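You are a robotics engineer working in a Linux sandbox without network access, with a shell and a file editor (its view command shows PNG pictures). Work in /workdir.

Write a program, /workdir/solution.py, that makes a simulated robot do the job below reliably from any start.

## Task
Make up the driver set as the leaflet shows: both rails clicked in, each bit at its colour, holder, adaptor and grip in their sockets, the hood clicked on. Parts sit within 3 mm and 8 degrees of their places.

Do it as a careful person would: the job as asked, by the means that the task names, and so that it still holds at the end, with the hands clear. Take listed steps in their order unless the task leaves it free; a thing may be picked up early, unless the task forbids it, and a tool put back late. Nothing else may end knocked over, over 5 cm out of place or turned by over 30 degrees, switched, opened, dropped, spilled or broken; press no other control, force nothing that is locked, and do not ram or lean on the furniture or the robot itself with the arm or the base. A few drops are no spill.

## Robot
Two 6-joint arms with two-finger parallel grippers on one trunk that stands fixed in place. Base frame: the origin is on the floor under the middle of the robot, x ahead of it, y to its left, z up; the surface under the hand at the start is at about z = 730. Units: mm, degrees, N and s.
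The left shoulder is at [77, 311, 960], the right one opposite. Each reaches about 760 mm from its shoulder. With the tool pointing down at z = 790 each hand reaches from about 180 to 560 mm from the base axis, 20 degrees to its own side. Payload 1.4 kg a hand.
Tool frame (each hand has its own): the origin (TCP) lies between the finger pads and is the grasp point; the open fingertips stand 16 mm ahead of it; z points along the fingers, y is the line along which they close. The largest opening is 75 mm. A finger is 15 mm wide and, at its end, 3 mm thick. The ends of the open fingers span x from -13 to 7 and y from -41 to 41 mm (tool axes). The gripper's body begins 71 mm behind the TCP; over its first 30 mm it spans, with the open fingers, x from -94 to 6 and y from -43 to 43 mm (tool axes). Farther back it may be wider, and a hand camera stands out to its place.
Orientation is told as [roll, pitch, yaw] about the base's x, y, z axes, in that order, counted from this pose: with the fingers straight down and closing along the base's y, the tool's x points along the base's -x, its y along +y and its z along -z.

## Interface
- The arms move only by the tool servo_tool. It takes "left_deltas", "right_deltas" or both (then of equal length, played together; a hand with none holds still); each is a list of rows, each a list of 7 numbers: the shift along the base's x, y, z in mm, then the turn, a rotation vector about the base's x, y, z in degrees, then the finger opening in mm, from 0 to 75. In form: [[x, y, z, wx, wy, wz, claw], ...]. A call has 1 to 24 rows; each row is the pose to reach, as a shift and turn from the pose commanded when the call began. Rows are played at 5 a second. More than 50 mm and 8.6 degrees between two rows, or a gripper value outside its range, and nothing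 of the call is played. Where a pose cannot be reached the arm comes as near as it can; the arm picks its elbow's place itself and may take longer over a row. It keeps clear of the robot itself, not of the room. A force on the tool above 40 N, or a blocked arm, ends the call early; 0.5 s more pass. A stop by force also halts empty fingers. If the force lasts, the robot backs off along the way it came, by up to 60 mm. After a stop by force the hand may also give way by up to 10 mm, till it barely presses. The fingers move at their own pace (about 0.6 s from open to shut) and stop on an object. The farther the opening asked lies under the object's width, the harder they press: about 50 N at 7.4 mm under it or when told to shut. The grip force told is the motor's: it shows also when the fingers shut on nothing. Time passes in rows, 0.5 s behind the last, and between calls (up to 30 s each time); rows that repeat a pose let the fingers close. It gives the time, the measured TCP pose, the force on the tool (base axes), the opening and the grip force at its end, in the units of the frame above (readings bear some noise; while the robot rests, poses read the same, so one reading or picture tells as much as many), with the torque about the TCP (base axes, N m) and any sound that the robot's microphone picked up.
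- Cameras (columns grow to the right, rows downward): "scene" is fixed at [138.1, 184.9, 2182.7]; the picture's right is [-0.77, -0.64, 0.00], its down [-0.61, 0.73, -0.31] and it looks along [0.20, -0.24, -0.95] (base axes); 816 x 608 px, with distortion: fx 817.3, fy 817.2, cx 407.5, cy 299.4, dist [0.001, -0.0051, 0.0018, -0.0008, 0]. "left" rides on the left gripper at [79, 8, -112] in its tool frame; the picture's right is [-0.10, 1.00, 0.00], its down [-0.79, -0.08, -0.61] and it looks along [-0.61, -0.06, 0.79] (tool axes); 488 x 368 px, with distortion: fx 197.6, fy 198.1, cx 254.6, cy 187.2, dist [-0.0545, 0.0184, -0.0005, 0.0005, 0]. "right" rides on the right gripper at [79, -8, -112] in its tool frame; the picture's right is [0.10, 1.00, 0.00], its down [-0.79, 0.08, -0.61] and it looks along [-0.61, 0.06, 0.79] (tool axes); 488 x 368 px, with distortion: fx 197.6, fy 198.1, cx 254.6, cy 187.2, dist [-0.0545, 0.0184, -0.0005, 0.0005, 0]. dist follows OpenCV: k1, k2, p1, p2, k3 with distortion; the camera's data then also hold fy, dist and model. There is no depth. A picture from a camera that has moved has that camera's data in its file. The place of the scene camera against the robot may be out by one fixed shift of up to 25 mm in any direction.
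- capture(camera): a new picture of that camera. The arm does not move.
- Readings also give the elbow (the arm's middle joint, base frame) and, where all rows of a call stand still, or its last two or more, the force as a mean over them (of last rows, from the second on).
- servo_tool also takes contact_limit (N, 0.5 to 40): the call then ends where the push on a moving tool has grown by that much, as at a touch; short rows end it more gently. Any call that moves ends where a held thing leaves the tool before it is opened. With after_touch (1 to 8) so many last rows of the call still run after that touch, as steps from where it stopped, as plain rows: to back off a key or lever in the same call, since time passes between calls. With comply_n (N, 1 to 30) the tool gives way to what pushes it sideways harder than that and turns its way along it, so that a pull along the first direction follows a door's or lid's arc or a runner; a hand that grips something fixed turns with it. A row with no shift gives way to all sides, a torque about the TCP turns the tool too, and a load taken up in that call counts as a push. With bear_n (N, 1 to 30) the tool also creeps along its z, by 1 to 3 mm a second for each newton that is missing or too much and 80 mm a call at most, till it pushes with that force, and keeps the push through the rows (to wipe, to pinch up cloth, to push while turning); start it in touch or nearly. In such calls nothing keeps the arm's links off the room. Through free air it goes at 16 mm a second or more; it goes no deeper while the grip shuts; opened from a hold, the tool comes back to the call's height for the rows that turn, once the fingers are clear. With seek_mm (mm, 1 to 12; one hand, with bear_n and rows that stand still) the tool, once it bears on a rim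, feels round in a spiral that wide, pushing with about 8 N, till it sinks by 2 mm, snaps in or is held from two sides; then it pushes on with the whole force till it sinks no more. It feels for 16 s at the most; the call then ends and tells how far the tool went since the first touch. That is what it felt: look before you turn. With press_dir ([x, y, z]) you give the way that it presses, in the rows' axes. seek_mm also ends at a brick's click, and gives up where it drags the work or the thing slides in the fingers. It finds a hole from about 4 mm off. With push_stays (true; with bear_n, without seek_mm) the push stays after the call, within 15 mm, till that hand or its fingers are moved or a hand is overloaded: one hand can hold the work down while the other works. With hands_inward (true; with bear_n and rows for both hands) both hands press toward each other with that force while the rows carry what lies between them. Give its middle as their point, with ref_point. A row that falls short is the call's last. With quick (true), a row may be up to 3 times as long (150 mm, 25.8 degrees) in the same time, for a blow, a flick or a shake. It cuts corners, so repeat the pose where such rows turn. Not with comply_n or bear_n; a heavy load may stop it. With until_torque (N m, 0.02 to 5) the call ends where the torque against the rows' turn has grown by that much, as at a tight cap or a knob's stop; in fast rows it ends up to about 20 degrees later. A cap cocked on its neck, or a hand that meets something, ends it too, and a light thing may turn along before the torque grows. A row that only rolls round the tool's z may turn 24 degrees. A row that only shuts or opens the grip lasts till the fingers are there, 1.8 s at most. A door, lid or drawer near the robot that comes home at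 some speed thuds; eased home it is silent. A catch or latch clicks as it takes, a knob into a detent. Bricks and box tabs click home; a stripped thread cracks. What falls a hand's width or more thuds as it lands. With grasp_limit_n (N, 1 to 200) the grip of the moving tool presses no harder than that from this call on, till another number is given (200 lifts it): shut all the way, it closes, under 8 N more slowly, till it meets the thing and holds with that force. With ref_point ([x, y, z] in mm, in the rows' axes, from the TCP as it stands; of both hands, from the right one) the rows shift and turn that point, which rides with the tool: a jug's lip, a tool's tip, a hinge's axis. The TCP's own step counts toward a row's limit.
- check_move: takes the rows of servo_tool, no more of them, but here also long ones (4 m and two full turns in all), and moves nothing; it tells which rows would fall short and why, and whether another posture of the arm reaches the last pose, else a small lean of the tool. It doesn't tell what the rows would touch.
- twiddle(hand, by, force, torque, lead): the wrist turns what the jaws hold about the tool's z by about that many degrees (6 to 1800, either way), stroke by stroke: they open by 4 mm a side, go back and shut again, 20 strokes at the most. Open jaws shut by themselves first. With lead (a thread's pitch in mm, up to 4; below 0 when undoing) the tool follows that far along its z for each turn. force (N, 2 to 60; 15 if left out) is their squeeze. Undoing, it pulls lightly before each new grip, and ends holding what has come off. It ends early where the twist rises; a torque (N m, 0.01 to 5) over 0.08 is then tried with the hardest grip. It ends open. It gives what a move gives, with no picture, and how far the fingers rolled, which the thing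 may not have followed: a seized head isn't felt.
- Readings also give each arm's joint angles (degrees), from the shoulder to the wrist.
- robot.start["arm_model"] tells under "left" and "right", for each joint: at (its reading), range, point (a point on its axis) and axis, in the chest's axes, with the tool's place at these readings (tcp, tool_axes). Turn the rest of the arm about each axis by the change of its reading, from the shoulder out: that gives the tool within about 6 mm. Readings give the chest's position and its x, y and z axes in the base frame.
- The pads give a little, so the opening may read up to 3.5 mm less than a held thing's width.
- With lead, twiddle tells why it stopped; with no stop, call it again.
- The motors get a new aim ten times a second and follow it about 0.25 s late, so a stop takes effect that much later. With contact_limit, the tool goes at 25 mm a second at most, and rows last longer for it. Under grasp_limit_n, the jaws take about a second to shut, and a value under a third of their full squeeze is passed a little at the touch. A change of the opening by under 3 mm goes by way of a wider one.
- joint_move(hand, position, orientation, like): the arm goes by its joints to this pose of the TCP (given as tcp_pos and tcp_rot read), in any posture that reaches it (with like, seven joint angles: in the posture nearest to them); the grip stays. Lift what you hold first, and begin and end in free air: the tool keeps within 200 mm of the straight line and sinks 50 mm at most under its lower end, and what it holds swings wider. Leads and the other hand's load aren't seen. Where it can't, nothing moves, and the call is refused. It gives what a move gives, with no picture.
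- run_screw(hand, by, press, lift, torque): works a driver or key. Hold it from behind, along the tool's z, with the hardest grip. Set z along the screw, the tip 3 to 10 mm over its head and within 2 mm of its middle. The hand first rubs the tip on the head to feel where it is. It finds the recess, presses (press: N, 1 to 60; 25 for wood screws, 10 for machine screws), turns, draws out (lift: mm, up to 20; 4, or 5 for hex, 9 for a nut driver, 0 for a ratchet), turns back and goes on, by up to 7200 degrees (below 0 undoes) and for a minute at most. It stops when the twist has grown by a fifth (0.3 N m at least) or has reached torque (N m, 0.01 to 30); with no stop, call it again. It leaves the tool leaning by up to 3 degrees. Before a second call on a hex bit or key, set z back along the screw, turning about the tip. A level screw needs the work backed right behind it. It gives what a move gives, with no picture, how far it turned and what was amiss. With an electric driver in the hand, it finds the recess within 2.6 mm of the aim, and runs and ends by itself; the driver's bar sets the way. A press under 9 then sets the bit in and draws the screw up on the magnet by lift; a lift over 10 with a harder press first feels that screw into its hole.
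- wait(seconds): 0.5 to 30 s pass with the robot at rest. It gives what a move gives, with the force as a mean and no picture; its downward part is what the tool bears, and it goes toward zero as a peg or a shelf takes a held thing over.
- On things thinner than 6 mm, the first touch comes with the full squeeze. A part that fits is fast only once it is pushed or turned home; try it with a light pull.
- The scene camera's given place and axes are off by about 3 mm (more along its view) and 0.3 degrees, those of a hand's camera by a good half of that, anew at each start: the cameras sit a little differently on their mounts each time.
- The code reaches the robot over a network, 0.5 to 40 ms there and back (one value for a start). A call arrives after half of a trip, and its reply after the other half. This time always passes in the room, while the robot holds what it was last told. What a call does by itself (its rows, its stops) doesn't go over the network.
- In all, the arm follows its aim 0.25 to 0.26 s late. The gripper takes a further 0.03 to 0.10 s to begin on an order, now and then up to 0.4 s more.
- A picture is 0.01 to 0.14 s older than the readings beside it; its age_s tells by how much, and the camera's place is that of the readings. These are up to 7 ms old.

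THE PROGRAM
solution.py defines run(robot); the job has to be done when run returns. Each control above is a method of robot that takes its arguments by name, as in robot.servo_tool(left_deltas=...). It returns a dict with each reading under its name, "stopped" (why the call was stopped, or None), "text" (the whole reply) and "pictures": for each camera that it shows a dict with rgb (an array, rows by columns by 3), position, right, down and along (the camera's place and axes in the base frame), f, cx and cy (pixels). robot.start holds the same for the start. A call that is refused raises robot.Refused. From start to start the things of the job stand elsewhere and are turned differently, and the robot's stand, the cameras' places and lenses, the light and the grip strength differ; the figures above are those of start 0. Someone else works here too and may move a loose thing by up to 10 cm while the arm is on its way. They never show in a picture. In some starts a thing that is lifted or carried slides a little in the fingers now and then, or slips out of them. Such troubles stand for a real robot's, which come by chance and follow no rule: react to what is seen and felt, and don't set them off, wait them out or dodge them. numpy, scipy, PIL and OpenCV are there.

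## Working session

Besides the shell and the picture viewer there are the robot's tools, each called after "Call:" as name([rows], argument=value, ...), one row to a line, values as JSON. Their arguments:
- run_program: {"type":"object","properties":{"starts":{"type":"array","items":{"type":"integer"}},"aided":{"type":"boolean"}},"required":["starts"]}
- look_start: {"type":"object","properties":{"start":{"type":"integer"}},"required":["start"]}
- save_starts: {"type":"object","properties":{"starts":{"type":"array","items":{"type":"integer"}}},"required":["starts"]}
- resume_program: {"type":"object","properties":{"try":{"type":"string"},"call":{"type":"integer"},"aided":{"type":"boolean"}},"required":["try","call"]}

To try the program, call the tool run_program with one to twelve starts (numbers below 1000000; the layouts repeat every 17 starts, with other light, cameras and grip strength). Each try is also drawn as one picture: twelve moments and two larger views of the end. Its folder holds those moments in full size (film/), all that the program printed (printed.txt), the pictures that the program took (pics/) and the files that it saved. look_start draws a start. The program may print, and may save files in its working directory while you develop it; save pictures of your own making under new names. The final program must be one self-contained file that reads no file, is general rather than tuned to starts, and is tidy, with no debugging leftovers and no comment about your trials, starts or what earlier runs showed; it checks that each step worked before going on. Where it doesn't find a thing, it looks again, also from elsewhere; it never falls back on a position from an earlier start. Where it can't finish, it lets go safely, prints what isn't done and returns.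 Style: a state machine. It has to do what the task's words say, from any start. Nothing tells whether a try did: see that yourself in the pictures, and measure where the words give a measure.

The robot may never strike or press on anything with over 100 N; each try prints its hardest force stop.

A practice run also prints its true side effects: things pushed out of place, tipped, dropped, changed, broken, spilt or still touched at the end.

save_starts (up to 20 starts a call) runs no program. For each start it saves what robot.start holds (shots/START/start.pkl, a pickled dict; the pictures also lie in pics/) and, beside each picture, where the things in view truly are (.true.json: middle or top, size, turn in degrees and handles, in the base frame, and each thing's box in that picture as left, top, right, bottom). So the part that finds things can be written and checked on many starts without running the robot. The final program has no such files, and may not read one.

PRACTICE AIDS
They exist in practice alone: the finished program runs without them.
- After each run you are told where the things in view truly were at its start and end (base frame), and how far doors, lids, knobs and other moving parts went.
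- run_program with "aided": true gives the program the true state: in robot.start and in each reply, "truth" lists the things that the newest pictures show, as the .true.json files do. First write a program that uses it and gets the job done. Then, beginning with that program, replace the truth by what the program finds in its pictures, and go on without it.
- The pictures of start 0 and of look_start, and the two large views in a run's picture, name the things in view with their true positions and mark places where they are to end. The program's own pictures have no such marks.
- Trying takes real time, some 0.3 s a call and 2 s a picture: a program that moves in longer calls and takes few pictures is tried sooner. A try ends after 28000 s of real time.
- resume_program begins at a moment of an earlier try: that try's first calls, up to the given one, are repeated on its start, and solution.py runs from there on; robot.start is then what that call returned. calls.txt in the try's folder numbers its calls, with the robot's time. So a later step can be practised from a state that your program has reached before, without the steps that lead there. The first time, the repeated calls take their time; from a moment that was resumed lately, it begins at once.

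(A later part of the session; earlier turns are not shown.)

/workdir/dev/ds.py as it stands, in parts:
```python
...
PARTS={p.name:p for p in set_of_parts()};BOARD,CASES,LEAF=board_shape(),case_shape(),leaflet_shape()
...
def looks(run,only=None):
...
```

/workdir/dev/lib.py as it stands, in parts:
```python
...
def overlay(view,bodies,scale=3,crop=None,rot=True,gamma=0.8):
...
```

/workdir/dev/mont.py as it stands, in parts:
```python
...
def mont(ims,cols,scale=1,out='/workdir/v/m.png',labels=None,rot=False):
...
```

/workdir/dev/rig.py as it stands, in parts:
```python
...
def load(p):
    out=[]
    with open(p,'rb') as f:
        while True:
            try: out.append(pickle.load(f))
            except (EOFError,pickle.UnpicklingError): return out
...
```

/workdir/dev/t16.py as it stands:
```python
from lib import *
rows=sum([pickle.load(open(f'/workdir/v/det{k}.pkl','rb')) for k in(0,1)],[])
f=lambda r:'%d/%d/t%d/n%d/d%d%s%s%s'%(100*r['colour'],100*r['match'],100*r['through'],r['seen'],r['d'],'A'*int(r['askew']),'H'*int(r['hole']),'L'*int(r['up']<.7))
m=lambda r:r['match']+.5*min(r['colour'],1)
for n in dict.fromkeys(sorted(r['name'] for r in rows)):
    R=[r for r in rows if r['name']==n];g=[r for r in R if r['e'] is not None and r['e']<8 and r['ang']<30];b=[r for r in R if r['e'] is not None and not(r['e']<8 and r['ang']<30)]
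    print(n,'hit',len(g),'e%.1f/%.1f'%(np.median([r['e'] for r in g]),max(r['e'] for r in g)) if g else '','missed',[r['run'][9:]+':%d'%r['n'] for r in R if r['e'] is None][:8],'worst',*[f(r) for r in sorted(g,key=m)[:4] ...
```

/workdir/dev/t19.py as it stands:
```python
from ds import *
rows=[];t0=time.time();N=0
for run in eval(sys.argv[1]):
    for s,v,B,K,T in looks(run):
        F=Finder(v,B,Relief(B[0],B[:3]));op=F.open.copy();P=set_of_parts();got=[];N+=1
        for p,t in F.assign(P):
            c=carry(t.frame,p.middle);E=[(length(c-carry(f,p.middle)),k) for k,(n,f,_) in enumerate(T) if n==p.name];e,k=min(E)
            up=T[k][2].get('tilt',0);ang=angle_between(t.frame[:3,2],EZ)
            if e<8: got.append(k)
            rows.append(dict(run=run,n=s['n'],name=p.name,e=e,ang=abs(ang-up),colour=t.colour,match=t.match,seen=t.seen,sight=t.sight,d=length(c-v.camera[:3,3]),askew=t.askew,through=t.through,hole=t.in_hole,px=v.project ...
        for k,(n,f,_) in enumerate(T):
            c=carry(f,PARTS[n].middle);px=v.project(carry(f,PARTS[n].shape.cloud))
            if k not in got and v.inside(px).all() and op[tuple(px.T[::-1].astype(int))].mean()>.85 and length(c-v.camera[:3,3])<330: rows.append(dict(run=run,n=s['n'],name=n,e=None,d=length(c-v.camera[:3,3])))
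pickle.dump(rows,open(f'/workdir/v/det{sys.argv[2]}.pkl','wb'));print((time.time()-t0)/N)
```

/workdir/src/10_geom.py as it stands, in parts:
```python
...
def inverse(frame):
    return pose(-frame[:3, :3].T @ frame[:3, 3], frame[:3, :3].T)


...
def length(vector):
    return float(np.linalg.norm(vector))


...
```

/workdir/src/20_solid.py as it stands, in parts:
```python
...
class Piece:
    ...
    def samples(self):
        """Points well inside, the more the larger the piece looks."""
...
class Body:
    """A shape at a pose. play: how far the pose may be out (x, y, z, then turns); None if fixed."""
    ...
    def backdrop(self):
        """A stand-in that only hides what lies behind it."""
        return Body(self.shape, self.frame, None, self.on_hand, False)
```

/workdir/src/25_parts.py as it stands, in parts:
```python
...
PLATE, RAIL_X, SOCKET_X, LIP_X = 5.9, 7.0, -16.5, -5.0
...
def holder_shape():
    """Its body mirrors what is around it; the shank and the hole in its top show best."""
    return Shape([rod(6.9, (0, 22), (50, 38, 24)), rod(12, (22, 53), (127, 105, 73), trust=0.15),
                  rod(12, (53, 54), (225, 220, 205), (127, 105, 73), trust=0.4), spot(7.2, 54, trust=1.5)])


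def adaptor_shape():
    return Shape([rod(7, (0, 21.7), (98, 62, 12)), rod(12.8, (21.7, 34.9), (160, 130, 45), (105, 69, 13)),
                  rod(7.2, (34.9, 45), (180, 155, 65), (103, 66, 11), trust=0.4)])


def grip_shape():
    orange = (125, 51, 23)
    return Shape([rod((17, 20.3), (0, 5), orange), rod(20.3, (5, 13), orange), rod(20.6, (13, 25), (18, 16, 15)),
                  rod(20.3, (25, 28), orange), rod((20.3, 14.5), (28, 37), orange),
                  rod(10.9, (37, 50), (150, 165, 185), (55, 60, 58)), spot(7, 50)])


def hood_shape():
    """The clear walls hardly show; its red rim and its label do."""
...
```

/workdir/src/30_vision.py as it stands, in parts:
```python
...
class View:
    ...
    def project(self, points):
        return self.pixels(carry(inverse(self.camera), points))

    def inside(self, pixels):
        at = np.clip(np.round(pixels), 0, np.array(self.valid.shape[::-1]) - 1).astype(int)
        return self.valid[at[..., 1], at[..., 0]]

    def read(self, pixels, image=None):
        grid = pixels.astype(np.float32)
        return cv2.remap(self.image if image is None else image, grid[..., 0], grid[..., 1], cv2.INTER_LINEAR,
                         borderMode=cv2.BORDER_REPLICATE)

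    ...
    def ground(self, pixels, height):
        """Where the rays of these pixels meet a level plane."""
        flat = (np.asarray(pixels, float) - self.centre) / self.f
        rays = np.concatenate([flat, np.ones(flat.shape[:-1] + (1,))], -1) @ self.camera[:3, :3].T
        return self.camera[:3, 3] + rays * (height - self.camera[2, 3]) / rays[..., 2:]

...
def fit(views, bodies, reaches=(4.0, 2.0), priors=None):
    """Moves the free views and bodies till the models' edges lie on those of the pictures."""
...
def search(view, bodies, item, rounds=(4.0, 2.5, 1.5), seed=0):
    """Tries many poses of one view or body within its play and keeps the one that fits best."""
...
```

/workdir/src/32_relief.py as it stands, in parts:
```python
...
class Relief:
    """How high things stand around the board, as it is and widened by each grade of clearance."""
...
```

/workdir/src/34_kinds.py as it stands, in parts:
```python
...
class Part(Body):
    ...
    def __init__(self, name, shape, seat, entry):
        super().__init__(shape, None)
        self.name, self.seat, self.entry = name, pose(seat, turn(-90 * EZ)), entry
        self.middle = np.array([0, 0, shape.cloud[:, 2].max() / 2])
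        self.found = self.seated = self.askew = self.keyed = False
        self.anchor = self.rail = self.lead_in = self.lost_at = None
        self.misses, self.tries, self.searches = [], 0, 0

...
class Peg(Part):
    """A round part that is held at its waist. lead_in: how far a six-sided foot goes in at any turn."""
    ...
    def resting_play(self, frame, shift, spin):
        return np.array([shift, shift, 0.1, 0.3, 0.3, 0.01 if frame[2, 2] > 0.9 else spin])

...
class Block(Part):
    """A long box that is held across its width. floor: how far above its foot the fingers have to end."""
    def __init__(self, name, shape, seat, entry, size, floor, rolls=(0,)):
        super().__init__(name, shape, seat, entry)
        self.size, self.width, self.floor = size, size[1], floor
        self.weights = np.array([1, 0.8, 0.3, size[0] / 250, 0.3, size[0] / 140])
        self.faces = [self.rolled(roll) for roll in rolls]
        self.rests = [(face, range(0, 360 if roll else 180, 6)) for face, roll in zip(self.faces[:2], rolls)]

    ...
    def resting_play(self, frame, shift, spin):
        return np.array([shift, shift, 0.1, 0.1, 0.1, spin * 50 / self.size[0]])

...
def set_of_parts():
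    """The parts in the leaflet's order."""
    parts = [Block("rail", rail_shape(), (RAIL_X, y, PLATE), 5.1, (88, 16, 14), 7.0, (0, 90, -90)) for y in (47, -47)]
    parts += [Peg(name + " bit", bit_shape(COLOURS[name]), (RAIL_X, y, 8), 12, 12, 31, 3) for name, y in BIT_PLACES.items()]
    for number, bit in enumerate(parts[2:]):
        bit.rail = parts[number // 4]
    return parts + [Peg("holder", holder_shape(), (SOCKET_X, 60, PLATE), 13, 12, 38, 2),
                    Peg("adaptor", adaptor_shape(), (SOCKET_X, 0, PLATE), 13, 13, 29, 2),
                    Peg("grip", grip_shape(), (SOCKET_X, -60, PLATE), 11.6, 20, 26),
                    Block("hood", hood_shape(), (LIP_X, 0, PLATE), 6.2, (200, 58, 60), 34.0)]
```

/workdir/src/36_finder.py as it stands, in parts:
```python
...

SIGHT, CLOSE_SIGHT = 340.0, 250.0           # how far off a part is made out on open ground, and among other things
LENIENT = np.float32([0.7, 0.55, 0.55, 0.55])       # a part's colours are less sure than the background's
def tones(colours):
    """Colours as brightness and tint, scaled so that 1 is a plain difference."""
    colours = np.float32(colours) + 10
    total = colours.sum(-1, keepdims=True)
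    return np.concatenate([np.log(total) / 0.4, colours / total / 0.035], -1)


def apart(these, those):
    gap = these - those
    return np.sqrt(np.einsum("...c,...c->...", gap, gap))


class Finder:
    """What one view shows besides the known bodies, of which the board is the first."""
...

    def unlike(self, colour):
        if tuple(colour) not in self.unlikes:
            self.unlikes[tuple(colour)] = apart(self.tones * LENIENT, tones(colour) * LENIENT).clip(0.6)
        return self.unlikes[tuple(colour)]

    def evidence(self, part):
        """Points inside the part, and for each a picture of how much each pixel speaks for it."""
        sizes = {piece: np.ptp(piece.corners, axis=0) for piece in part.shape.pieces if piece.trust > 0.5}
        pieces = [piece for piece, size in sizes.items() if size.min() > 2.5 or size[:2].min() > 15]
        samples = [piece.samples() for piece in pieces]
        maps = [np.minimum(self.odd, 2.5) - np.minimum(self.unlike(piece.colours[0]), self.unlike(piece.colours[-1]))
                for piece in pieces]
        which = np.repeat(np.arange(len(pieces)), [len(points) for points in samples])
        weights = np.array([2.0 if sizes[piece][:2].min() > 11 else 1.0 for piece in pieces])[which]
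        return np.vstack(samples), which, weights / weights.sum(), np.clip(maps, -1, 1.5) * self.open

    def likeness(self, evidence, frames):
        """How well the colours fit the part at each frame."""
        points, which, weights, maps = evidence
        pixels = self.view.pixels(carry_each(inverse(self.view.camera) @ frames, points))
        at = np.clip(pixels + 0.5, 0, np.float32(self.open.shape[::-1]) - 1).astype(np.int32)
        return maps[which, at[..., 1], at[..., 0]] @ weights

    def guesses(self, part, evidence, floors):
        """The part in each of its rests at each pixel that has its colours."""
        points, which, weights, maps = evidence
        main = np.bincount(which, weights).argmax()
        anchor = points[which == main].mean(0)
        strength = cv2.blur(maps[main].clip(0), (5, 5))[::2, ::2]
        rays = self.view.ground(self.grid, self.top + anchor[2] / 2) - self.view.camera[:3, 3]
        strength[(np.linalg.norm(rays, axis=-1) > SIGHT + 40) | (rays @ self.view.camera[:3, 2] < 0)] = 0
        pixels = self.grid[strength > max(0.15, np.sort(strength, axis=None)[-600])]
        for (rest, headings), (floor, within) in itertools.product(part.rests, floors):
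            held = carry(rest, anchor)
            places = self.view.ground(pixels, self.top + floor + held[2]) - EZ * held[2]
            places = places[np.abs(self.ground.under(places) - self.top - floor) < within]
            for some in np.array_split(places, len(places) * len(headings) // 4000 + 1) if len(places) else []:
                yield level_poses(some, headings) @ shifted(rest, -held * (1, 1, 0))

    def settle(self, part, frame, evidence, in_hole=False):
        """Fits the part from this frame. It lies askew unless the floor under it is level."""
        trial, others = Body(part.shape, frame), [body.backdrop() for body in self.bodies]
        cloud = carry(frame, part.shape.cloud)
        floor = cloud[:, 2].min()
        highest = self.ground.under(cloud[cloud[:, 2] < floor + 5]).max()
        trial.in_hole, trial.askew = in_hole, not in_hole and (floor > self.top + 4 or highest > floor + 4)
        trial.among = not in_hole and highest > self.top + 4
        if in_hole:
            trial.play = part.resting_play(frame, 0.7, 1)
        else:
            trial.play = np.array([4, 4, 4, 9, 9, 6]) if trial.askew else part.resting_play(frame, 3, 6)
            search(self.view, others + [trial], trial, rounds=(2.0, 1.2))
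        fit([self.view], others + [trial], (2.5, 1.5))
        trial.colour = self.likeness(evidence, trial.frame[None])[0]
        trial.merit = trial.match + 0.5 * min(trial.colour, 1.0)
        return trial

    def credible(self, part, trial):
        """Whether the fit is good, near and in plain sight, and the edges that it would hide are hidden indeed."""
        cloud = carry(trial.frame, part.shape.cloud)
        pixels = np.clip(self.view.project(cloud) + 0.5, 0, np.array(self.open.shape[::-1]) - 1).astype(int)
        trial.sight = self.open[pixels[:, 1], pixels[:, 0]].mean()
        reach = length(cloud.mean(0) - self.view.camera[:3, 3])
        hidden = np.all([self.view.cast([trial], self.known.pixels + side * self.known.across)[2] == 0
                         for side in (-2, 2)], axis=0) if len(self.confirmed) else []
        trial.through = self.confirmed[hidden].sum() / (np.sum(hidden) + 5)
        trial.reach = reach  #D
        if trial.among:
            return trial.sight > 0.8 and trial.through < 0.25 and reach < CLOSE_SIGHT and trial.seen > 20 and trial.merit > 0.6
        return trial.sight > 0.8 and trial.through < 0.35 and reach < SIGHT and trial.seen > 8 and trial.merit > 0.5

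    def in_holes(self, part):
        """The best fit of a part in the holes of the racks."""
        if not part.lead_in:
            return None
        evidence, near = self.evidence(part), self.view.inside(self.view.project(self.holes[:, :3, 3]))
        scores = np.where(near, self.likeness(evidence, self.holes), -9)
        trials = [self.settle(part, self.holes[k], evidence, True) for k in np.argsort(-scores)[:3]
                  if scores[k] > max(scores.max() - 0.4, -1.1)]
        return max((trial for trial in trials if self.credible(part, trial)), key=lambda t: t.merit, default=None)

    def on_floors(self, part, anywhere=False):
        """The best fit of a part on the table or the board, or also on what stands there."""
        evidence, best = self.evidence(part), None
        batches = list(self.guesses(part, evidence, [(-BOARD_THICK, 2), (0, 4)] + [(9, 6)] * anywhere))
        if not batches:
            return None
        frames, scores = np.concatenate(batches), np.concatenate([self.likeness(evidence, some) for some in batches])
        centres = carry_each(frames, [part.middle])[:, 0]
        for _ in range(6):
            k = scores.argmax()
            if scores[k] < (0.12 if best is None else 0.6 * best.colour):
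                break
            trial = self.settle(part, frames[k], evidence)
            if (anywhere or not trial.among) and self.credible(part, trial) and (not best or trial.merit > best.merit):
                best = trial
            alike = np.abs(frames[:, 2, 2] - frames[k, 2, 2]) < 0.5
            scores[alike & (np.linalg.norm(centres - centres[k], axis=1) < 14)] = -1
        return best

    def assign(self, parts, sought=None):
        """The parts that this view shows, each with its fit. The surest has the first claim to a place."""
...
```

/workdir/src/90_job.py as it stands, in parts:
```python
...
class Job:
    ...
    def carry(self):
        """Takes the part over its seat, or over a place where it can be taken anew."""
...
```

```bash
cd /workdir; python3 - <<'EOF'
p='/workdir/src/36_finder.py';s=open(p).read()
s=s.replace("trial.through = self.confirmed[hidden].sum() / (np.sum(hidden) + 5)","trial.through = 0 if trial.in_hole else self.confirmed[hidden].sum() / (np.sum(hidden) + 5)")
open(p,'w').write(s)
EOF
cat > dev/t20.py <<'EOF'
from ds import *
rows=sum([pickle.load(open(f'/workdir/v/det{k}.pkl','rb')) for k in(0,1)],[])
m=lambda r:r['match']+.5*min(r['colour'],1)
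bad=sorted([r for r in rows if r['e'] is not None and not(r['e']<8 and r['ang']<30)],key=m)[::-1][:int(sys.argv[1])]
ims=[];L=[]
for r in bad:
    for s,v,B,K,T in looks(r['run'],[r['n']]):
        im=overlay(v,[Body(PARTS[r['name']].shape,r['frame'])]+[b.backdrop() for b in B],2.5,None,False)
        x,y=(r['px']*2.5).astype(int);im=np.pad(im,((120,120),(120,120),(0,0)))[y:y+240,x:x+240][::-1,::-1]
        ims.append(np.ascontiguousarray(im));L.append('%s %d/%d d%d'%(r['name'][:6],100*r['colour'],100*r['match'],r['d']))
mont(ims,6,1,'/workdir/v/a.png',L)
EOF
cd dev; sed -i "s/askew=t.askew,/askew=t.askew,frame=t.frame,/" t19.py
export OMP_NUM_THREADS=1 OPENBLAS_NUM_THREADS=1; (python3 t19.py 'RUNS14[:4]' 0 & python3 t19.py 'RUNS14[4:]' 1; wait); python3 t16.py; python3 t20.py 24
```

```text
2.221681170993381
2.2249715394443936
adaptor hit 22 e0.8/2.3 missed [] worst 146/39/t0/n36/d192 126/49/t23/n37/d191 144/49/t7/n41/d191 149/55/t15/n34/d260 
     FALSE 0
blue bit hit 17 e0.3/0.4 missed [] worst 72/79/t0/n22/d213H 85/79/t0/n36/d243H 87/80/t0/n33/d202H 93/83/t0/n37/d199H 
     FALSE 0
green bit hit 16 e0.5/0.7 missed [] worst 91/48/t0/n27/d188H 86/57/t0/n31/d199H 83/61/t0/n33/d187H 89/59/t0/n29/d198H 
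     FALSE 0
grip hit 14 e0.6/2.3 missed [] worst 10/79/t0/n128/d254 49/61/t0/n89/d245L 59/61/t0/n59/d295L 66/63/t0/n67/d259L 
     FALSE 0
holder hit 11 e0.2/0.6 missed ['4:15', '8:15', '7:15', '7:19', '14:15'] worst -53/81/t0/n22/d248H -37/82/t0/n22/d246H -48/94/t0/n27/d232H -28/94/t0/n27/d232H 
     FALSE 26 147/67/t0/n19/d325L(8:15 e257) 144/58/t0/n15/d305L(7:21 e174) 104/55/t0/n18/d330L(14:23 e214) 107/54/t0/n20/d279L(14:15 e216)
hood hit 3 e1.1/1.5 missed ['15:17', '0:17', '12:15', '7:17', '16:17'] worst 67/85/t0/n169/d214 116/77/t0/n277/d178 125/98/t0/n238/d268 
     FALSE 2 68/29/t0/n245/d270(12:17 e152) 69/21/t0/n253/d317(14:28 e324)
orange bit hit 16 e0.5/1.0 missed [] worst 59/72/t0/n29/d207H 82/71/t0/n24/d198H 79/82/t0/n21/d200H 87/78/t0/n23/d196H 
     FALSE 1 78/15/t0/n16/d318L(16:21 e542)
pink bit hit 16 e0.4/0.6 missed [] worst 109/76/t0/n24/d192H 101/86/t0/n27/d184H 94/90/t0/n25/d191H 101/90/t0/n27/d189H 
     FALSE 1 41/38/t0/n16/d330L(0:15 e356)
purple bit hit 19 e0.4/0.6 missed [] worst 95/74/t0/n26/d285H 96/80/t0/n24/d290H 96/85/t0/n26/d285H 92/91/t0/n17/d243H 
     FALSE 0
rail hit 21 e0.3/2.3 missed ['8:8', '15:13', '12:17', '14:13'] worst 61/84/t20/n123/d283 109/67/t0/n97/d269A 99/77/t0/n94/d255 83/86/t0/n162/d224 
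     FALSE 12 83/66/t0/n115/d308(0:25 e22) 132/51/t0/n87/d336(16:8 e21) 64/53/t0/n205/d193(14:13 e21) 96/36/t0/n34/d332L(7:25 e19)
red bit hit 17 e0.3/0.6 missed [] worst 72/55/t0/n21/d211H 80/53/t0/n25/d319H 64/64/t0/n20/d215H 74/61/t0/n21/d223H 
     FALSE 0
white bit hit 16 e0.4/0.6 missed [] worst 96/92/t0/n26/d227H 98/92/t0/n20/d248H 94/94/t0/n20/d214H 98/92/t0/n21/d211H 
     FALSE 8 109/62/t0/n23/d304L(12:17 e413) 103/52/t0/n25/d266L(4:17 e471) 110/50/t0/n20/d287L(15:25 e275) 101/44/t0/n21/d292L(14:15 e346)
yellow bit hit 19 e0.4/0.8 missed [] worst 76/64/t0/n17/d243H 89/67/t0/n23/d254H 81/75/t0/n25/d259H 81/79/t0/n17/d237H 
     FALSE 0
```

View /workdir/v/a.png

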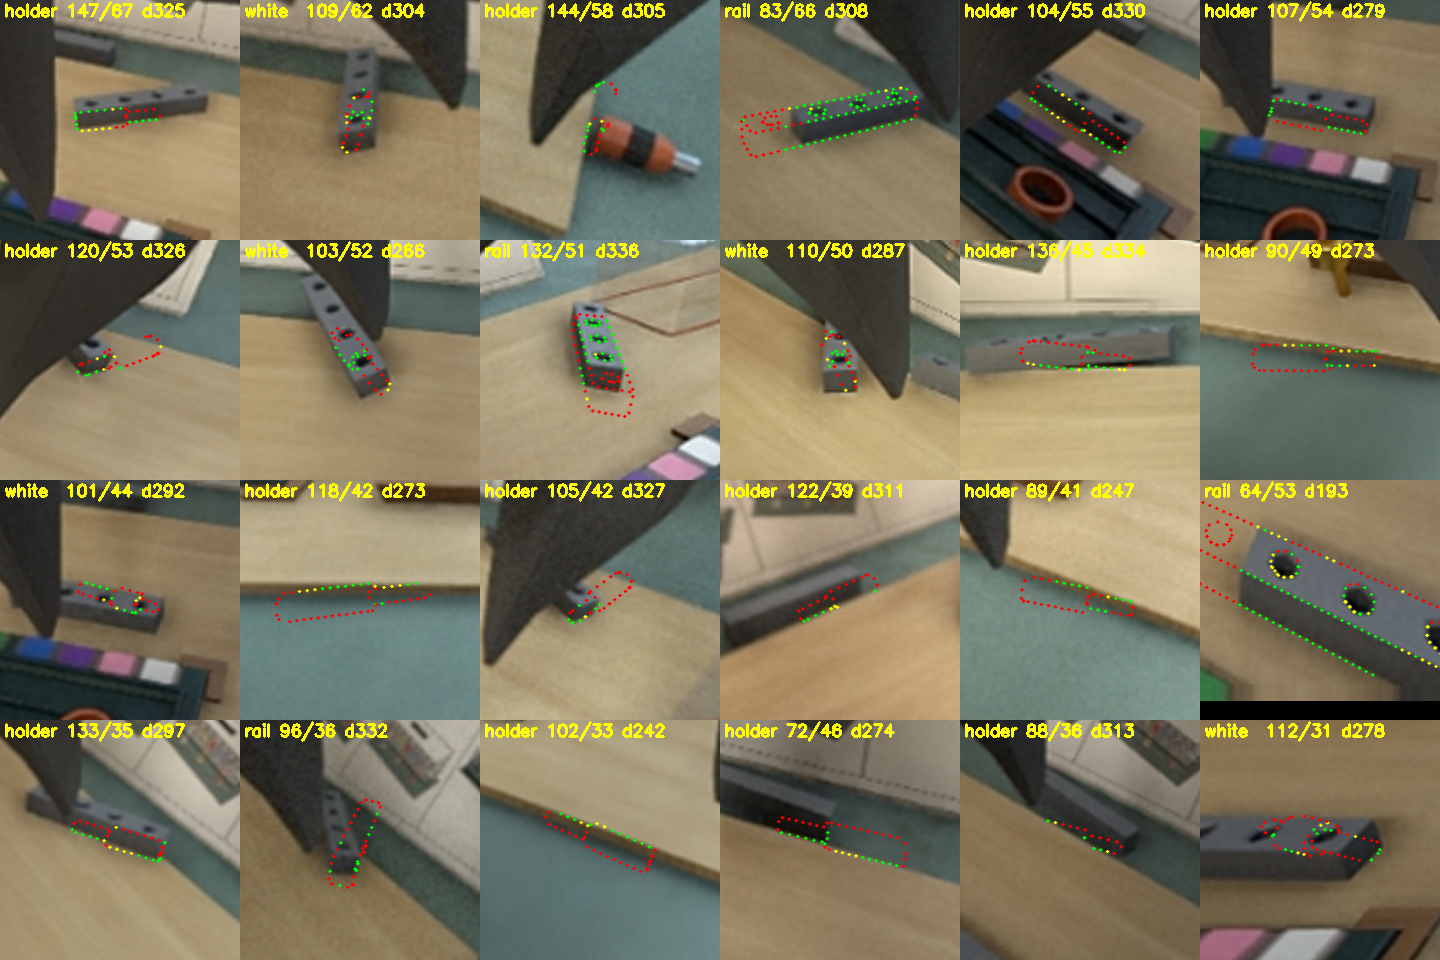

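```bash
cd /workdir; python3 - <<'EOF'
p='/workdir/src/36_finder.py';s=open(p).read()
s=s.replace('''        """How well the colours fit the part at each frame."""''','''        """How well the colours fit the part at each frame, as far as it is in sight."""''')
s=s.replace("        return maps[which, at[..., 1], at[..., 0]] @ weights\n","        return maps[which, at[..., 1], at[..., 0]] @ weights / (self.open[at[..., 1], at[..., 0]] @ weights).clip(0.6)\n")
s=s.replace("trial.merit = trial.match + 0.5 * min(trial.colour, 1.0)","trial.merit = trial.match + min(len(evidence[0]) / 50, 0.5) * np.clip(trial.colour, 0, 1)")
old=s[s.index("        if trial.among:\n"):s.index("    def in_holes")]
s=s.replace(old,'''        if trial.among and (trial.through > 0.25 or reach > CLOSE_SIGHT or trial.seen < 20):
            return False
        return (trial.sight > 0.7 and trial.through < 0.35 and reach < SIGHT and trial.seen > 8
                and trial.match > 0.33 and trial.merit > 0.7)

''')
s=s.replace('''        trials = [self.settle(part, self.holes[k], evidence, True) for k in np.argsort(-scores)[:3]
                  if scores[k] > max(scores.max() - 0.4, -1.1)]''','''        enough = 0.2 if len(evidence[0]) > 15 else -2           # few points tell nothing against it
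        trials = [self.settle(part, hole, evidence, True) for hole in self.holes[scores > enough]]''')
s=s.replace('''        evidence, best = self.evidence(part), None
''','''        if part.racked and not anywhere:
            return None
        evidence, best = self.evidence(part), None
''')
s=s.replace('''            if (anywhere or not trial.among) and self.credible(part, trial) and (not best or trial.merit > best.merit):
                best = trial''','''            trial.credible = (anywhere or not trial.among) and self.credible(part, trial)
            if best is None:
                best = trial if trial.credible else None
            elif trial.merit > best.merit and (trial.credible or length(centres[k] - carry(best.frame, part.middle)) < 30):
                best = trial''')
s=s.replace("            scores[alike & (np.linalg.norm(centres - centres[k], axis=1) < 14)] = -1\n        return best","            scores[alike & (np.linalg.norm(centres - centres[k], axis=1) < 14)] = -1\n        return best if best and best.credible else None")
open(p,'w').write(s)
p='/workdir/src/34_kinds.py';s=open(p).read()
s=s.replace("self.found = self.seated = self.askew = self.keyed = False","self.found = self.seated = self.askew = self.keyed = self.racked = False")
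old=s[s.index("    for number, bit in enumerate(parts[2:]):"):]
s=s.replace(old,'''    parts.append(Peg("holder", holder_shape(), (SOCKET_X, 60, PLATE), 13, 12, 38, 2))
    for number, peg in enumerate(parts[2:]):
        peg.rail, peg.racked = parts[number // 4] if number < 8 else None, True
    return parts + [Peg("adaptor", adaptor_shape(), (SOCKET_X, 0, PLATE), 13, 13, 29, 2),
                    Peg("grip", grip_shape(), (SOCKET_X, -60, PLATE), 11.6, 20, 26),
                    Block("hood", hood_shape(), (LIP_X, 0, PLATE), 6.2, (200, 58, 60), 34.0)]
''')
open(p,'w').write(s)
EOF
cd dev; python3 -c "
from ds import *
F=None
for p in set_of_parts():
    sizes = {piece: np.ptp(piece.corners, axis=0) for piece in p.shape.pieces if piece.trust > 0.5}
    print(p.name,[len(piece.samples()) for piece, size in sizes.items() if size.min() > 2.5 or size[:2].min() > 15],end='; ')
"
export OMP_NUM_THREADS=1 OPENBLAS_NUM_THREADS=1; (python3 t19.py 'RUNS14[:4]' 0 & python3 t19.py 'RUNS14[4:]' 1; wait); python3 t16.py; python3 t20.py 12
```

```text
rail [40]; rail [40]; red bit [11, 12]; orange bit [11, 12]; yellow bit [11, 12]; green bit [11, 12]; blue bit [11, 12]; purple bit [11, 12]; pink bit [11, 12]; white bit [11, 12]; holder [10]; adaptor [10, 12]; grip [30, 30, 31, 30, 30, 10]; hood [40]; 1.5262983706262376
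1.5567869676484003
adaptor hit 21 e0.8/2.3 missed ['7:19'] worst 146/36/t0/n32/d192 126/49/t23/n37/d191 144/49/t7/n41/d191 149/60/t5/n35/d247 
     FALSE 0
blue bit hit 17 e0.3/0.4 missed [] worst 72/79/t0/n22/d213H 85/79/t0/n36/d243H 87/80/t0/n33/d202H 93/83/t0/n37/d199H 
     FALSE 0
green bit hit 16 e0.5/0.7 missed [] worst 91/48/t0/n27/d188H 86/57/t0/n31/d199H 83/61/t0/n33/d187H 89/59/t0/n29/d198H 
     FALSE 0
grip hit 14 e0.6/2.5 missed [] worst 10/79/t0/n128/d254 49/61/t0/n89/d245L 66/63/t0/n67/d259L 105/50/t0/n63/d294L 
     FALSE 0
holder hit 16 e0.2/0.6 missed [] worst -53/81/t0/n22/d248H -37/82/t0/n22/d246H -48/94/t0/n27/d232H -32/88/t0/n24/d249H 
     FALSE 0
hood hit 3 e1.1/1.5 missed ['15:17', '0:17', '12:15', '7:17', '16:17'] worst 67/85/t0/n169/d214 116/77/t0/n277/d178 125/98/t0/n238/d268 
     FALSE 0
orange bit hit 17 e0.5/1.0 missed [] worst 59/72/t0/n29/d207H 36/87/t0/n16/d277H 82/71/t0/n24/d198H 79/82/t0/n21/d200H 
     FALSE 0
pink bit hit 16 e0.4/0.6 missed [] worst 109/76/t0/n24/d192H 101/86/t0/n27/d184H 94/90/t0/n25/d191H 101/90/t0/n27/d189H 
     FALSE 0
purple bit hit 19 e0.4/0.6 missed [] worst 95/74/t0/n26/d285H 96/80/t0/n24/d290H 96/85/t0/n26/d285H 92/91/t0/n17/d243H 
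     FALSE 0
rail hit 24 e0.4/2.3 missed ['8:8', '15:13', '12:8', '12:17', '14:13', '14:25'] worst 61/84/t20/n123/d283 114/65/t0/n149/d193 109/67/t0/n97/d269A 99/77/t0/n94/d255 
     FALSE 3 132/51/t0/n87/d336(16:8 e21) 56/62/t0/n49/d329L(4:8 e118) 63/50/t0/n74/d314L(14:13 e14)
red bit hit 19 e0.3/0.6 missed [] worst 72/55/t0/n21/d211H 80/53/t0/n25/d319H 74/59/t0/n19/d223H 64/64/t0/n20/d215H 
     FALSE 0
white bit hit 16 e0.4/0.6 missed [] worst 96/92/t0/n26/d227H 98/92/t0/n20/d248H 94/94/t0/n20/d214H 98/92/t0/n21/d211H 
     FALSE 0
yellow bit hit 19 e0.4/0.8 missed [] worst 76/64/t0/n17/d243H 89/67/t0/n23/d254H 81/75/t0/n25/d259H 81/79/t0/n17/d237H 
     FALSE 0
```

```bash
cd /workdir/dev; cat > t21.py <<'EOF'
from ds import *
ims=[];L=[]
for key in eval(sys.argv[2]):
    r,n=key.split(':');run=r if '_' in r else '014_start'+r
    for s,v,B,K,T in looks(run,[int(n)]):
        F=Finder(v,B,Relief(B[0],B[:3]));p=PARTS[sys.argv[1]];ev=F.evidence(p);cred=F.credible
        def spy(part,t):
            c=cred(part,t);print(key,' try e%.0f'%min(length(carry(t.frame,p.middle)-carry(f,p.middle)) for n,f,_ in T if n==p.name),'c%.2f m%.2f n%d s%.2f th%.2f r%d'%(t.colour,t.match,t.seen,t.sight,t.through,t.reach),t.askew,t.among,c);return c
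        F.credible=spy;F.on_floors(p,len(sys.argv)>3)
        for nm,f,_ in T:
            if nm==p.name and v.inside(v.project(f[:3,3])):
                t=F.settle(p,f,ev);print('  truth:',end='');spy(p,t)
                ims.append(overlay(v,[t]+[b.backdrop() for b in B],1.3));L.append(key)
mont(ims,3,1,'/workdir/v/a.png',L)
EOF
python3 t21.py hood "['15:17','0:17','12:15','7:17','16:17']"; python3 t21.py rail "['8:8','15:13','12:8','12:17','14:13','14:25']" ; python3 t21.py hood "['15:17','0:17','12:15','7:17','16:17']" >/dev/null
```

```text
15:17  try e133 c0.18 m0.30 n262 s0.90 th0.00 r242 False False False
15:17  try e218 c0.07 m0.21 n155 s0.61 th0.00 r303 False False False
15:17  try e200 c-0.01 m0.32 n182 s0.71 th0.00 r291 False False False
15:17  try e142 c0.19 m0.31 n256 s0.86 th0.00 r246 False False False
15:17  try e186 c0.11 m0.26 n192 s0.72 th0.00 r271 False False False
  truth:15:17  try e1 c-0.24 m0.88 n230 s0.92 th0.00 r218 False False True
0:17  try e228 c0.73 m0.14 n164 s0.57 th0.00 r275 False False False
0:17  try e208 c0.53 m0.20 n209 s0.67 th0.00 r262 False False False
0:17  try e198 c0.42 m0.18 n230 s0.72 th0.00 r258 False False False
  truth:0:17  try e1 c-0.60 m0.86 n248 s0.89 th0.00 r246 False False True
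  truth:12:15  try e1 c0.14 m0.86 n268 s0.89 th0.00 r306 False False True
7:17  try e248 c0.65 m0.17 n235 s1.00 th0.00 r309 False False False
7:17  try e256 c0.12 m0.17 n251 s1.00 th0.31 r306 False False False
7:17  try e242 c0.63 m0.15 n290 s0.91 th0.00 r308 False False False
7:17  try e273 c0.21 m0.12 n240 s1.00 th0.27 r321 False False False
7:17  try e133 c0.02 m0.15 n279 s0.91 th0.00 r218 False False False
7:17  try e228 c0.44 m0.17 n261 s0.89 th0.00 r297 False False False
  truth:7:17  try e1 c0.53 m0.82 n244 s0.98 th0.10 r217 False False True
16:17  try e231 c0.33 m0.31 n215 s0.81 th0.00 r289 False False False
16:17  try e228 c0.37 m0.31 n219 s0.80 th0.00 r288 False False False
16:17  try e210 c0.28 m0.20 n228 s0.85 th0.11 r279 False False False
  truth:16:17  try e1 c0.75 m0.95 n260 s0.98 th0.35 r211 False False False
8:8  try e5 c1.44 m0.39 n26 s0.70 th0.00 r310 False False True
8:8  try e1 c1.49 m0.86 n59 s0.79 th0.00 r310 False False True
8:8  try e1 c1.49 m0.86 n59 s0.79 th0.00 r310 False False True
8:8  try e3 c1.49 m0.41 n26 s0.79 th0.00 r310 False False True
8:8  try e22 c1.49 m0.59 n46 s0.62 th0.17 r329 False False False
8:8  try e30 c1.19 m0.37 n16 s0.49 th0.00 r337 False False False
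  truth:8:8  try e15 c0.61 m0.40 n98 s1.00 th0.00 r318 False False True
  truth:8:8  try e1 c1.50 m0.86 n59 s0.79 th0.00 r310 False False True
15:13  try e14 c0.49 m0.33 n72 s1.00 th0.22 r255 False False False
15:13  try e0 c0.99 m0.89 n104 s1.00 th0.00 r263 False False True
15:13  try e22 c-0.29 m0.68 n24 s1.00 th0.25 r281 True False False
15:13  try e53 c0.49 m0.39 n31 s1.00 th0.25 r310 True False False
15:13  try e56 c0.65 m0.48 n74 s1.00 th0.00 r310 True False True
15:13  try e96 c-0.01 m0.47 n83 s1.00 th0.00 r341 False False False
  truth:15:13  try e0 c0.97 m0.90 n104 s1.00 th0.00 r263 False False True
  truth:15:13  try e1 c0.55 m0.79 n127 s1.00 th0.00 r269 True False True
12:8  try e22 c1.08 m0.21 n29 s0.69 th0.12 r373 True False False
12:8  try e1 c1.35 m0.93 n75 s0.74 th0.00 r353 False False False
12:8  try e21 c0.58 m0.42 n19 s0.85 th0.33 r373 True False False
12:8  try e15 c1.14 m0.34 n60 s0.76 th0.30 r343 False False False
12:8  try e0 c1.35 m0.94 n76 s0.74 th0.00 r353 False False False
  truth:12:8  try e0 c1.07 m0.91 n110 s1.00 th0.00 r274 False False True
  truth:12:8  try e0 c1.35 m0.94 n76 s0.74 th0.00 r354 False False False
12:17  try e89 c1.44 m0.51 n53 s1.00 th0.00 r397 False False False
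12:17  try e85 c1.43 m0.44 n84 s1.00 th0.00 r394 False False False
12:17  try e62 c1.11 m0.35 n37 s1.00 th0.30 r376 False False False
12:17  try e16 c0.98 m0.21 n82 s0.99 th0.25 r308 False False False
12:17  try e73 c1.34 m0.35 n84 s1.00 th0.00 r385 False False False
12:17  try e28 c1.21 m0.49 n15 s1.00 th0.14 r347 True False False
  truth:12:17  try e1 c1.50 m0.85 n75 s1.00 th0.11 r440 False False False
  truth:12:17  try e1 c1.36 m0.81 n83 s1.00 th0.00 r320 False False True
14:13  try e12 c0.18 m0.21 n205 s0.86 th0.00 r199 False False False
14:13  try e0 c1.15 m0.65 n149 s0.71 th0.00 r192 False False True
14:13  try e8 c1.17 m0.17 n125 s0.65 th0.00 r193 False False False
14:13  try e0 c1.15 m0.66 n149 s0.71 th0.00 r192 False False True
14:13  try e5 c1.04 m0.31 n110 s1.00 th0.00 r298 False False False
14:13  try e5 c1.12 m0.20 n100 s0.85 th0.00 r194 False False False
  truth:14:13  try e14 c0.65 m0.30 n111 s1.00 th0.00 r313 False False False
  truth:14:13  try e0 c1.19 m0.63 n149 s0.71 th0.00 r192 False False True
14:25  try e7 c1.39 m0.36 n71 s0.73 th0.00 r326 False False True
14:25  try e19 c1.16 m0.47 n48 s0.60 th0.44 r329 False False False
14:25  try e14 c1.25 m0.51 n35 s0.79 th0.50 r320 False False False
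14:25  try e15 c1.40 m0.34 n64 s0.61 th0.00 r333 False False False
14:25  try e25 c1.24 m0.47 n27 s0.52 th0.38 r339 False False False
14:25  try e14 c1.28 m0.26 n86 s0.87 th0.00 r320 False False False
  truth:14:25  try e13 c0.61 m0.19 n77 s0.86 th0.00 r340 False False False
  truth:14:25  try e0 c1.29 m0.83 n163 s1.00 th0.00 r219 False False True
```

View /workdir/v/a.png

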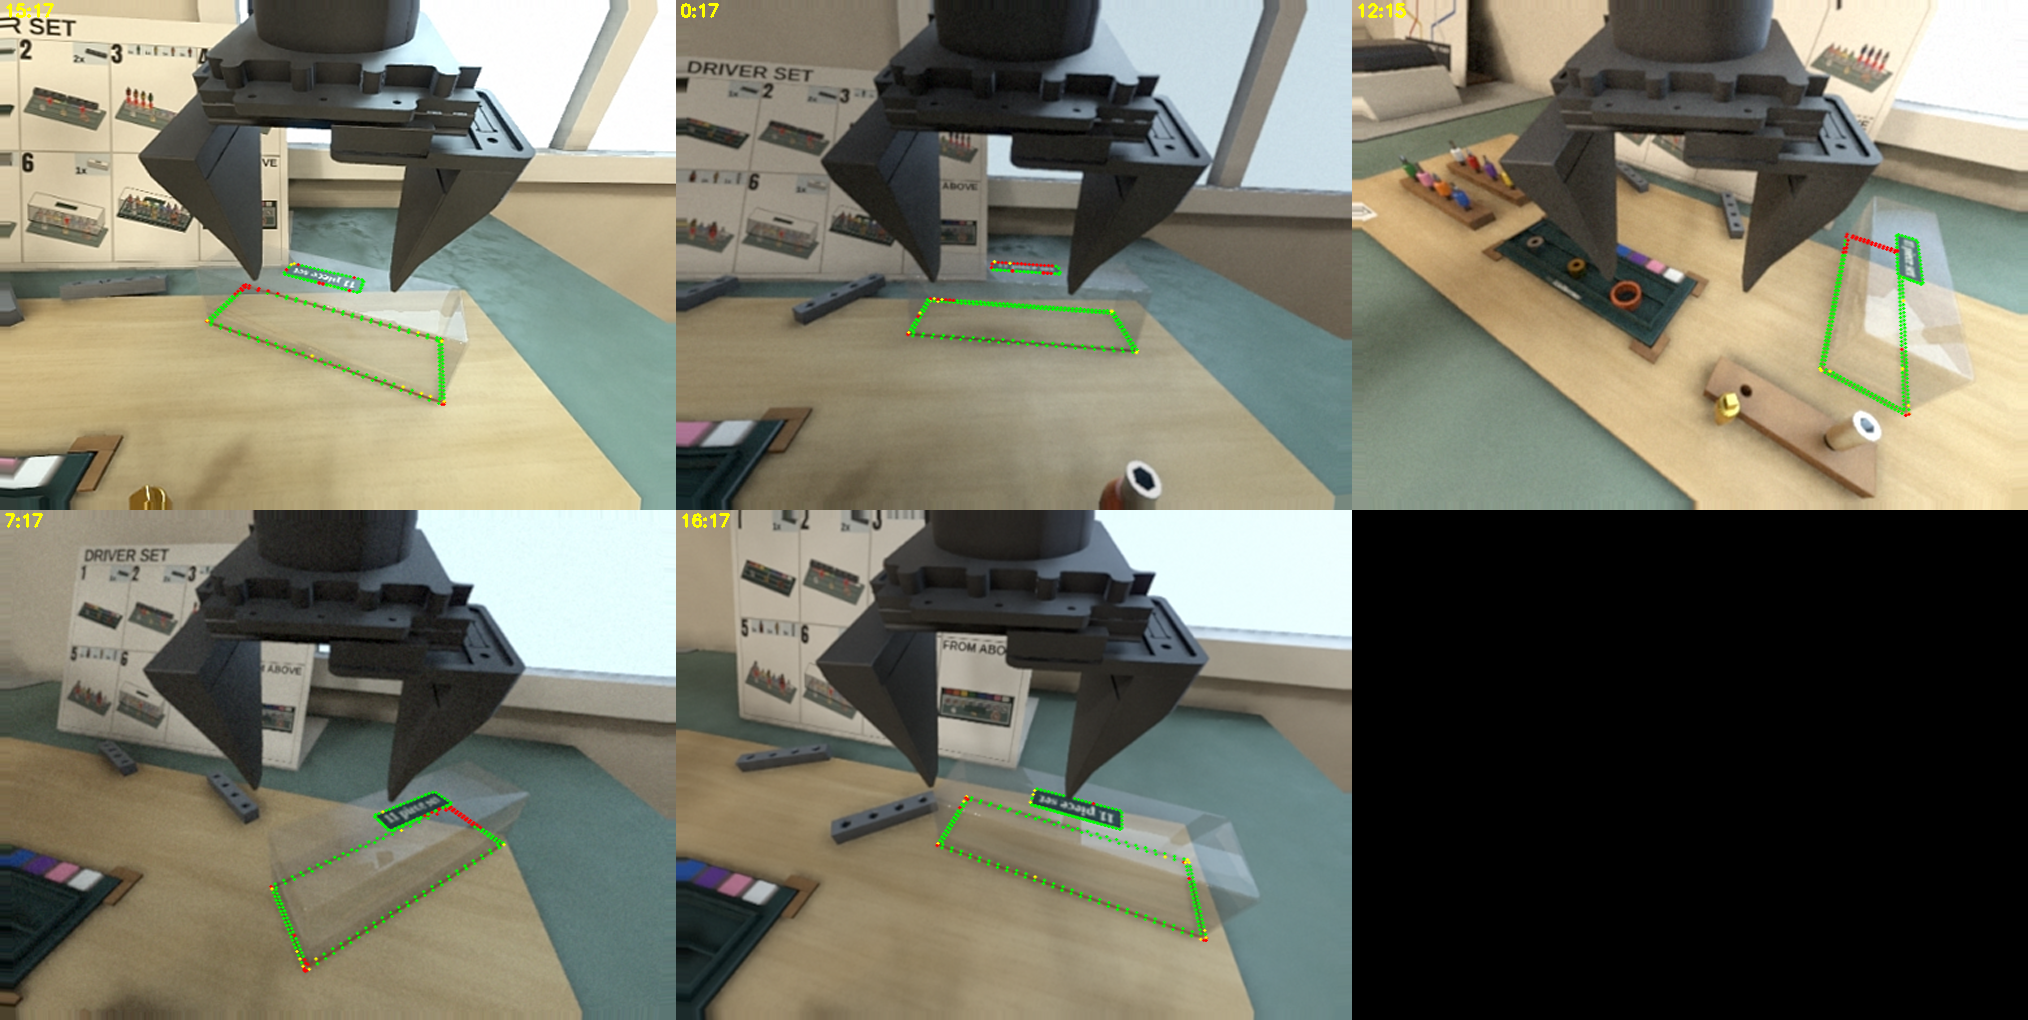

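```bash
cd /workdir; python3 - <<'EOF'
p='/workdir/src/36_finder.py';s=open(p).read()
old=s[s.index("    def unlike("):s.index("    def likeness(")]
s=s.replace(old,'''    def unlike(self, colour):
        if tuple(colour) not in self.unlikes:
            self.unlikes[tuple(colour)] = apart(self.tones * LENIENT, tones(colour) * LENIENT).clip(0.6)
        return self.unlikes[tuple(colour)]

    def speaks_for(self, piece):
        """How much each pixel speaks for this piece. A thin red one shows only as a line of its tint."""
        if np.ptp(piece.corners, axis=0).min() < 2.5:
            line = cv2.morphologyEx(self.tones[..., 1] - self.tones[..., 2], cv2.MORPH_TOPHAT, np.ones((7, 7)))
            return cv2.dilate(3 * line * (self.odd > 0.25) - 1, np.ones((3, 3)))
        return np.minimum(self.odd, 2.5) - np.minimum(self.unlike(piece.colours[0]), self.unlike(piece.colours[-1]))

    def evidence(self, part):
        """Points inside the part, their pieces and weights, and each piece's picture of what speaks for it."""
        pieces = [piece for piece in part.shape.pieces if piece.trust > 0.5 and np.ptp(piece.corners, axis=0).min() > 1]
        samples = [piece.samples() for piece in pieces]
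        which = np.repeat(np.arange(len(pieces)), [len(points) for points in samples])
        weights = np.array([1.0 + (np.ptp(piece.corners, axis=0)[:2].min() > 11) for piece in pieces])[which]
        maps = np.clip([self.speaks_for(piece) for piece in pieces], -1, 1.5) * self.open
        return np.vstack(samples), which, weights / weights.sum(), maps

''')
s=s.replace("SIGHT, CLOSE_SIGHT = 340.0, 250.0 ","SIGHT, CLOSE_SIGHT = 300.0, 250.0 ")
s=s.replace("> SIGHT + 40)","> SIGHT + 25)")
old=s[s.index("    def settle("):s.index("    def credible(")]
s=s.replace(old,'''    def settle(self, part, frame, evidence, in_hole=False):
        """Fits the part from this frame; on uneven ground also askew, if that fits clearly better."""
        cloud = carry(frame, part.shape.cloud)
        floor = cloud[:, 2].min()
        under = self.ground.under(cloud[cloud[:, 2] < floor + 5])
        others, trials = [body.backdrop() for body in self.bodies], []
        for askew in (False, True)[:1 + (not in_hole and np.abs(under - floor).max() > 4)]:
            trial = Body(part.shape, frame, part.resting_play(frame, 0.7 if in_hole else 3, 6))
            trial.in_hole, trial.askew, trial.among = in_hole, askew, not in_hole and under.max() > self.top + 4
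            if askew:
                trial.play = np.array([4, 4, 4, 9, 9, 6])
            if not in_hole:
                search(self.view, others + [trial], trial, rounds=(2.0, 1.2))
            fit([self.view], others + [trial], (2.5, 1.5))
            trial.colour = self.likeness(evidence, trial.frame[None])[0]
            trial.merit = trial.match + min(len(evidence[0]) / 50, 0.5) * np.clip(trial.colour, 0, 1) - 0.08 * askew
            trials.append(trial)
        return max(trials, key=lambda trial: trial.merit)

''')
s=s.replace("/ (np.sum(hidden) + 5)","/ (np.sum(hidden) + 4 + trial.seen / 10)")
open(p,'w').write(s)
p='/workdir/src/34_kinds.py';s=open(p).read()
s=s.replace("self.rests = [(face, range(0, 360 if roll else 180, 6)) for face, roll in zip(self.faces[:2], rolls)]",
 "self.rests = [(face, np.arange(0, 360, 500 / size[0])) for face in self.faces[:2]]")
open(p,'w').write(s)
EOF
cd dev; sed -i 's/<330: rows/<295: rows/' t19.py
export OMP_NUM_THREADS=1 OPENBLAS_NUM_THREADS=1; (python3 t19.py 'RUNS14[:4]' 0 & python3 t19.py 'RUNS14[4:]' 1; wait); python3 t16.py | grep -A1 -E '^(rail|hood|grip|adaptor|holder)'; python3 t16.py | grep -c 'FALSE 0'
```

```text
2.1573509905073376
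2.199379861354828
adaptor hit 19 e0.8/2.3 missed ['7:19'] worst 146/36/t0/n32/d192 126/49/t20/n37/d191 144/49/t5/n41/d191 149/60/t4/n35/d247 
     FALSE 0
--
grip hit 14 e0.6/2.5 missed [] worst 10/79/t0/n128/d254 49/61/t0/n89/d245L 66/63/t0/n67/d259L 105/50/t0/n63/d294L 
     FALSE 0
holder hit 16 e0.2/0.6 missed [] worst -53/81/t0/n22/d248H -37/82/t0/n22/d246H -48/94/t0/n27/d232H -32/88/t0/n24/d249H 
     FALSE 0
hood hit 7 e0.8/1.1 missed [] worst 102/77/t3/n232/d216 140/79/t0/n294/d178 139/82/t3/n243/d218 136/85/t0/n249/d247 
     FALSE 1 58/47/t0/n258/d205(15:25 e45)
--
rail hit 19 e0.4/6.8 missed ['15:13', '14:25'] worst 58/84/t9/n123/d283 119/64/t0/n147/d193 108/67/t0/n97/d269A 99/77/t0/n94/d255 
     FALSE 2 116/49/t0/n70/d291(8:8 e22) 122/42/t0/n97/d284A(8:8 e23)
11
```

```bash
cd /workdir; python3 - <<'EOF'
p='/workdir/src/36_finder.py';s=open(p).read()
s=s.replace("and trial.match > 0.33 and trial.merit > 0.7)","and trial.match > 0.25 + min(trial.seen, 100) / 300 and trial.merit > 0.7)")
open(p,'w').write(s)
EOF
cd dev; python3 - <<'EOF'
from ds import *
rows=sum([pickle.load(open(f'/workdir/v/det{k}.pkl','rb')) for k in(0,1)],[])
for r in rows:
    if r['name']=='rail' and r['e'] is not None and (r['e']>1.5 or r['ang']>3 or r['askew']): print(r['run'],r['n'],'e%.1f ang%.1f m%.2f d%d'%(r['e'],r['ang'],r['match'],r['d']),r['askew'])
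for s,v,B,K,T in looks('014_start15',[13,8]):
    F=Finder(v,B,Relief(B[0],B[:3]));p=PARTS['rail'];cred=F.credible
    def spy(part,t):
        c=cred(part,t);print(s['n'],' try e',[int(length(carry(t.frame,p.middle)-carry(f,p.middle))) for n,f,_ in T if n==p.name],'c%.2f m%.2f n%d s%.2f th%.2f r%d'%(t.colour,t.match,t.seen,t.sight,t.through,t.reach),t.askew,t.frame[2,:3],c);return c
    F.credible=spy
    for q,t in F.assign(set_of_parts()[:2]): print('got')
    print([ (carry(inverse(B[0].frame),carry(f,p.middle)),f[:3,:3]) for n,f,_ in T if n=='rail'])
EOF
```

```text
014_start4 17 e6.8 ang2.7 m0.86 d288 True
014_start8 8 e22.4 ang0.0 m0.49 d291 False
014_start8 8 e23.2 ang75.7 m0.43 d284 True
014_start15 25 e0.9 ang0.6 m0.67 d269 True
13  try e [13, 101] c0.52 m0.33 n72 s1.00 th0.19 r256 False [-0.  1. -0.] False
13  try e [0, 95] c0.97 m0.90 n104 s1.00 th0.00 r263 False [-0.  0.  1.] True
13  try e [97, 172] c0.17 m0.37 n83 s1.00 th0.00 r342 False [-0. -0.  1.] False
13  try e [19, 87] c0.79 m0.32 n44 s1.00 th0.09 r280 False [0. 1. 0.] False
13  try e [57, 132] c0.67 m0.51 n73 s1.00 th0.00 r311 False [0. 0. 1.] False
13  try e [11, 97] c0.99 m0.69 n83 s1.00 th0.00 r274 True [-0.05 -0.02  1.  ] True
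13  try e [13, 101] c0.52 m0.33 n72 s1.00 th0.19 r256 False [-0.  1. -0.] False
13  try e [0, 95] c0.97 m0.90 n104 s1.00 th0.00 r263 False [-0.  0.  1.] True
13  try e [97, 172] c0.17 m0.37 n83 s1.00 th0.00 r342 False [-0. -0.  1.] False
13  try e [19, 87] c0.79 m0.32 n44 s1.00 th0.09 r280 False [0. 1. 0.] False
13  try e [57, 132] c0.67 m0.51 n73 s1.00 th0.00 r311 False [0. 0. 1.] False
13  try e [11, 97] c0.99 m0.69 n83 s1.00 th0.00 r274 True [-0.05 -0.02  1.  ] True
got
13  try e [94, 181] c0.78 m0.15 n65 s0.73 th0.16 r327 False [ 0. -0.  1.] False
13  try e [98, 186] c0.81 m0.18 n67 s0.71 th0.09 r328 False [ 0.  1. -0.] False
13  try e [101, 194] c-0.56 m0.22 n40 s0.55 th0.43 r319 False [-0.  0.  1.] False
13  try e [80, 173] c-0.21 m0.45 n31 s0.69 th0.53 r309 False [-0.  1. -0.] False
13  try e [75, 168] c-0.67 m0.26 n58 s0.73 th0.48 r304 False [-0. -0.  1.] False
13  try e [80, 164] c0.68 m0.37 n39 s1.00 th0.00 r322 True [-0.3   0.95 -0.01] False
[(array([173.,  66.,   7.]), array([[-0.67,  0.74,  0.  ],
       [-0.74, -0.67,  0.  ],
       [ 0.  ,  0.  ,  1.  ]])), (array([193., -27.,   3.]), array([[-0.24, -0.92,  0.32],
       [ 0.97, -0.23,  0.08],
       [ 0.  ,  0.33,  0.95]]))]
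```

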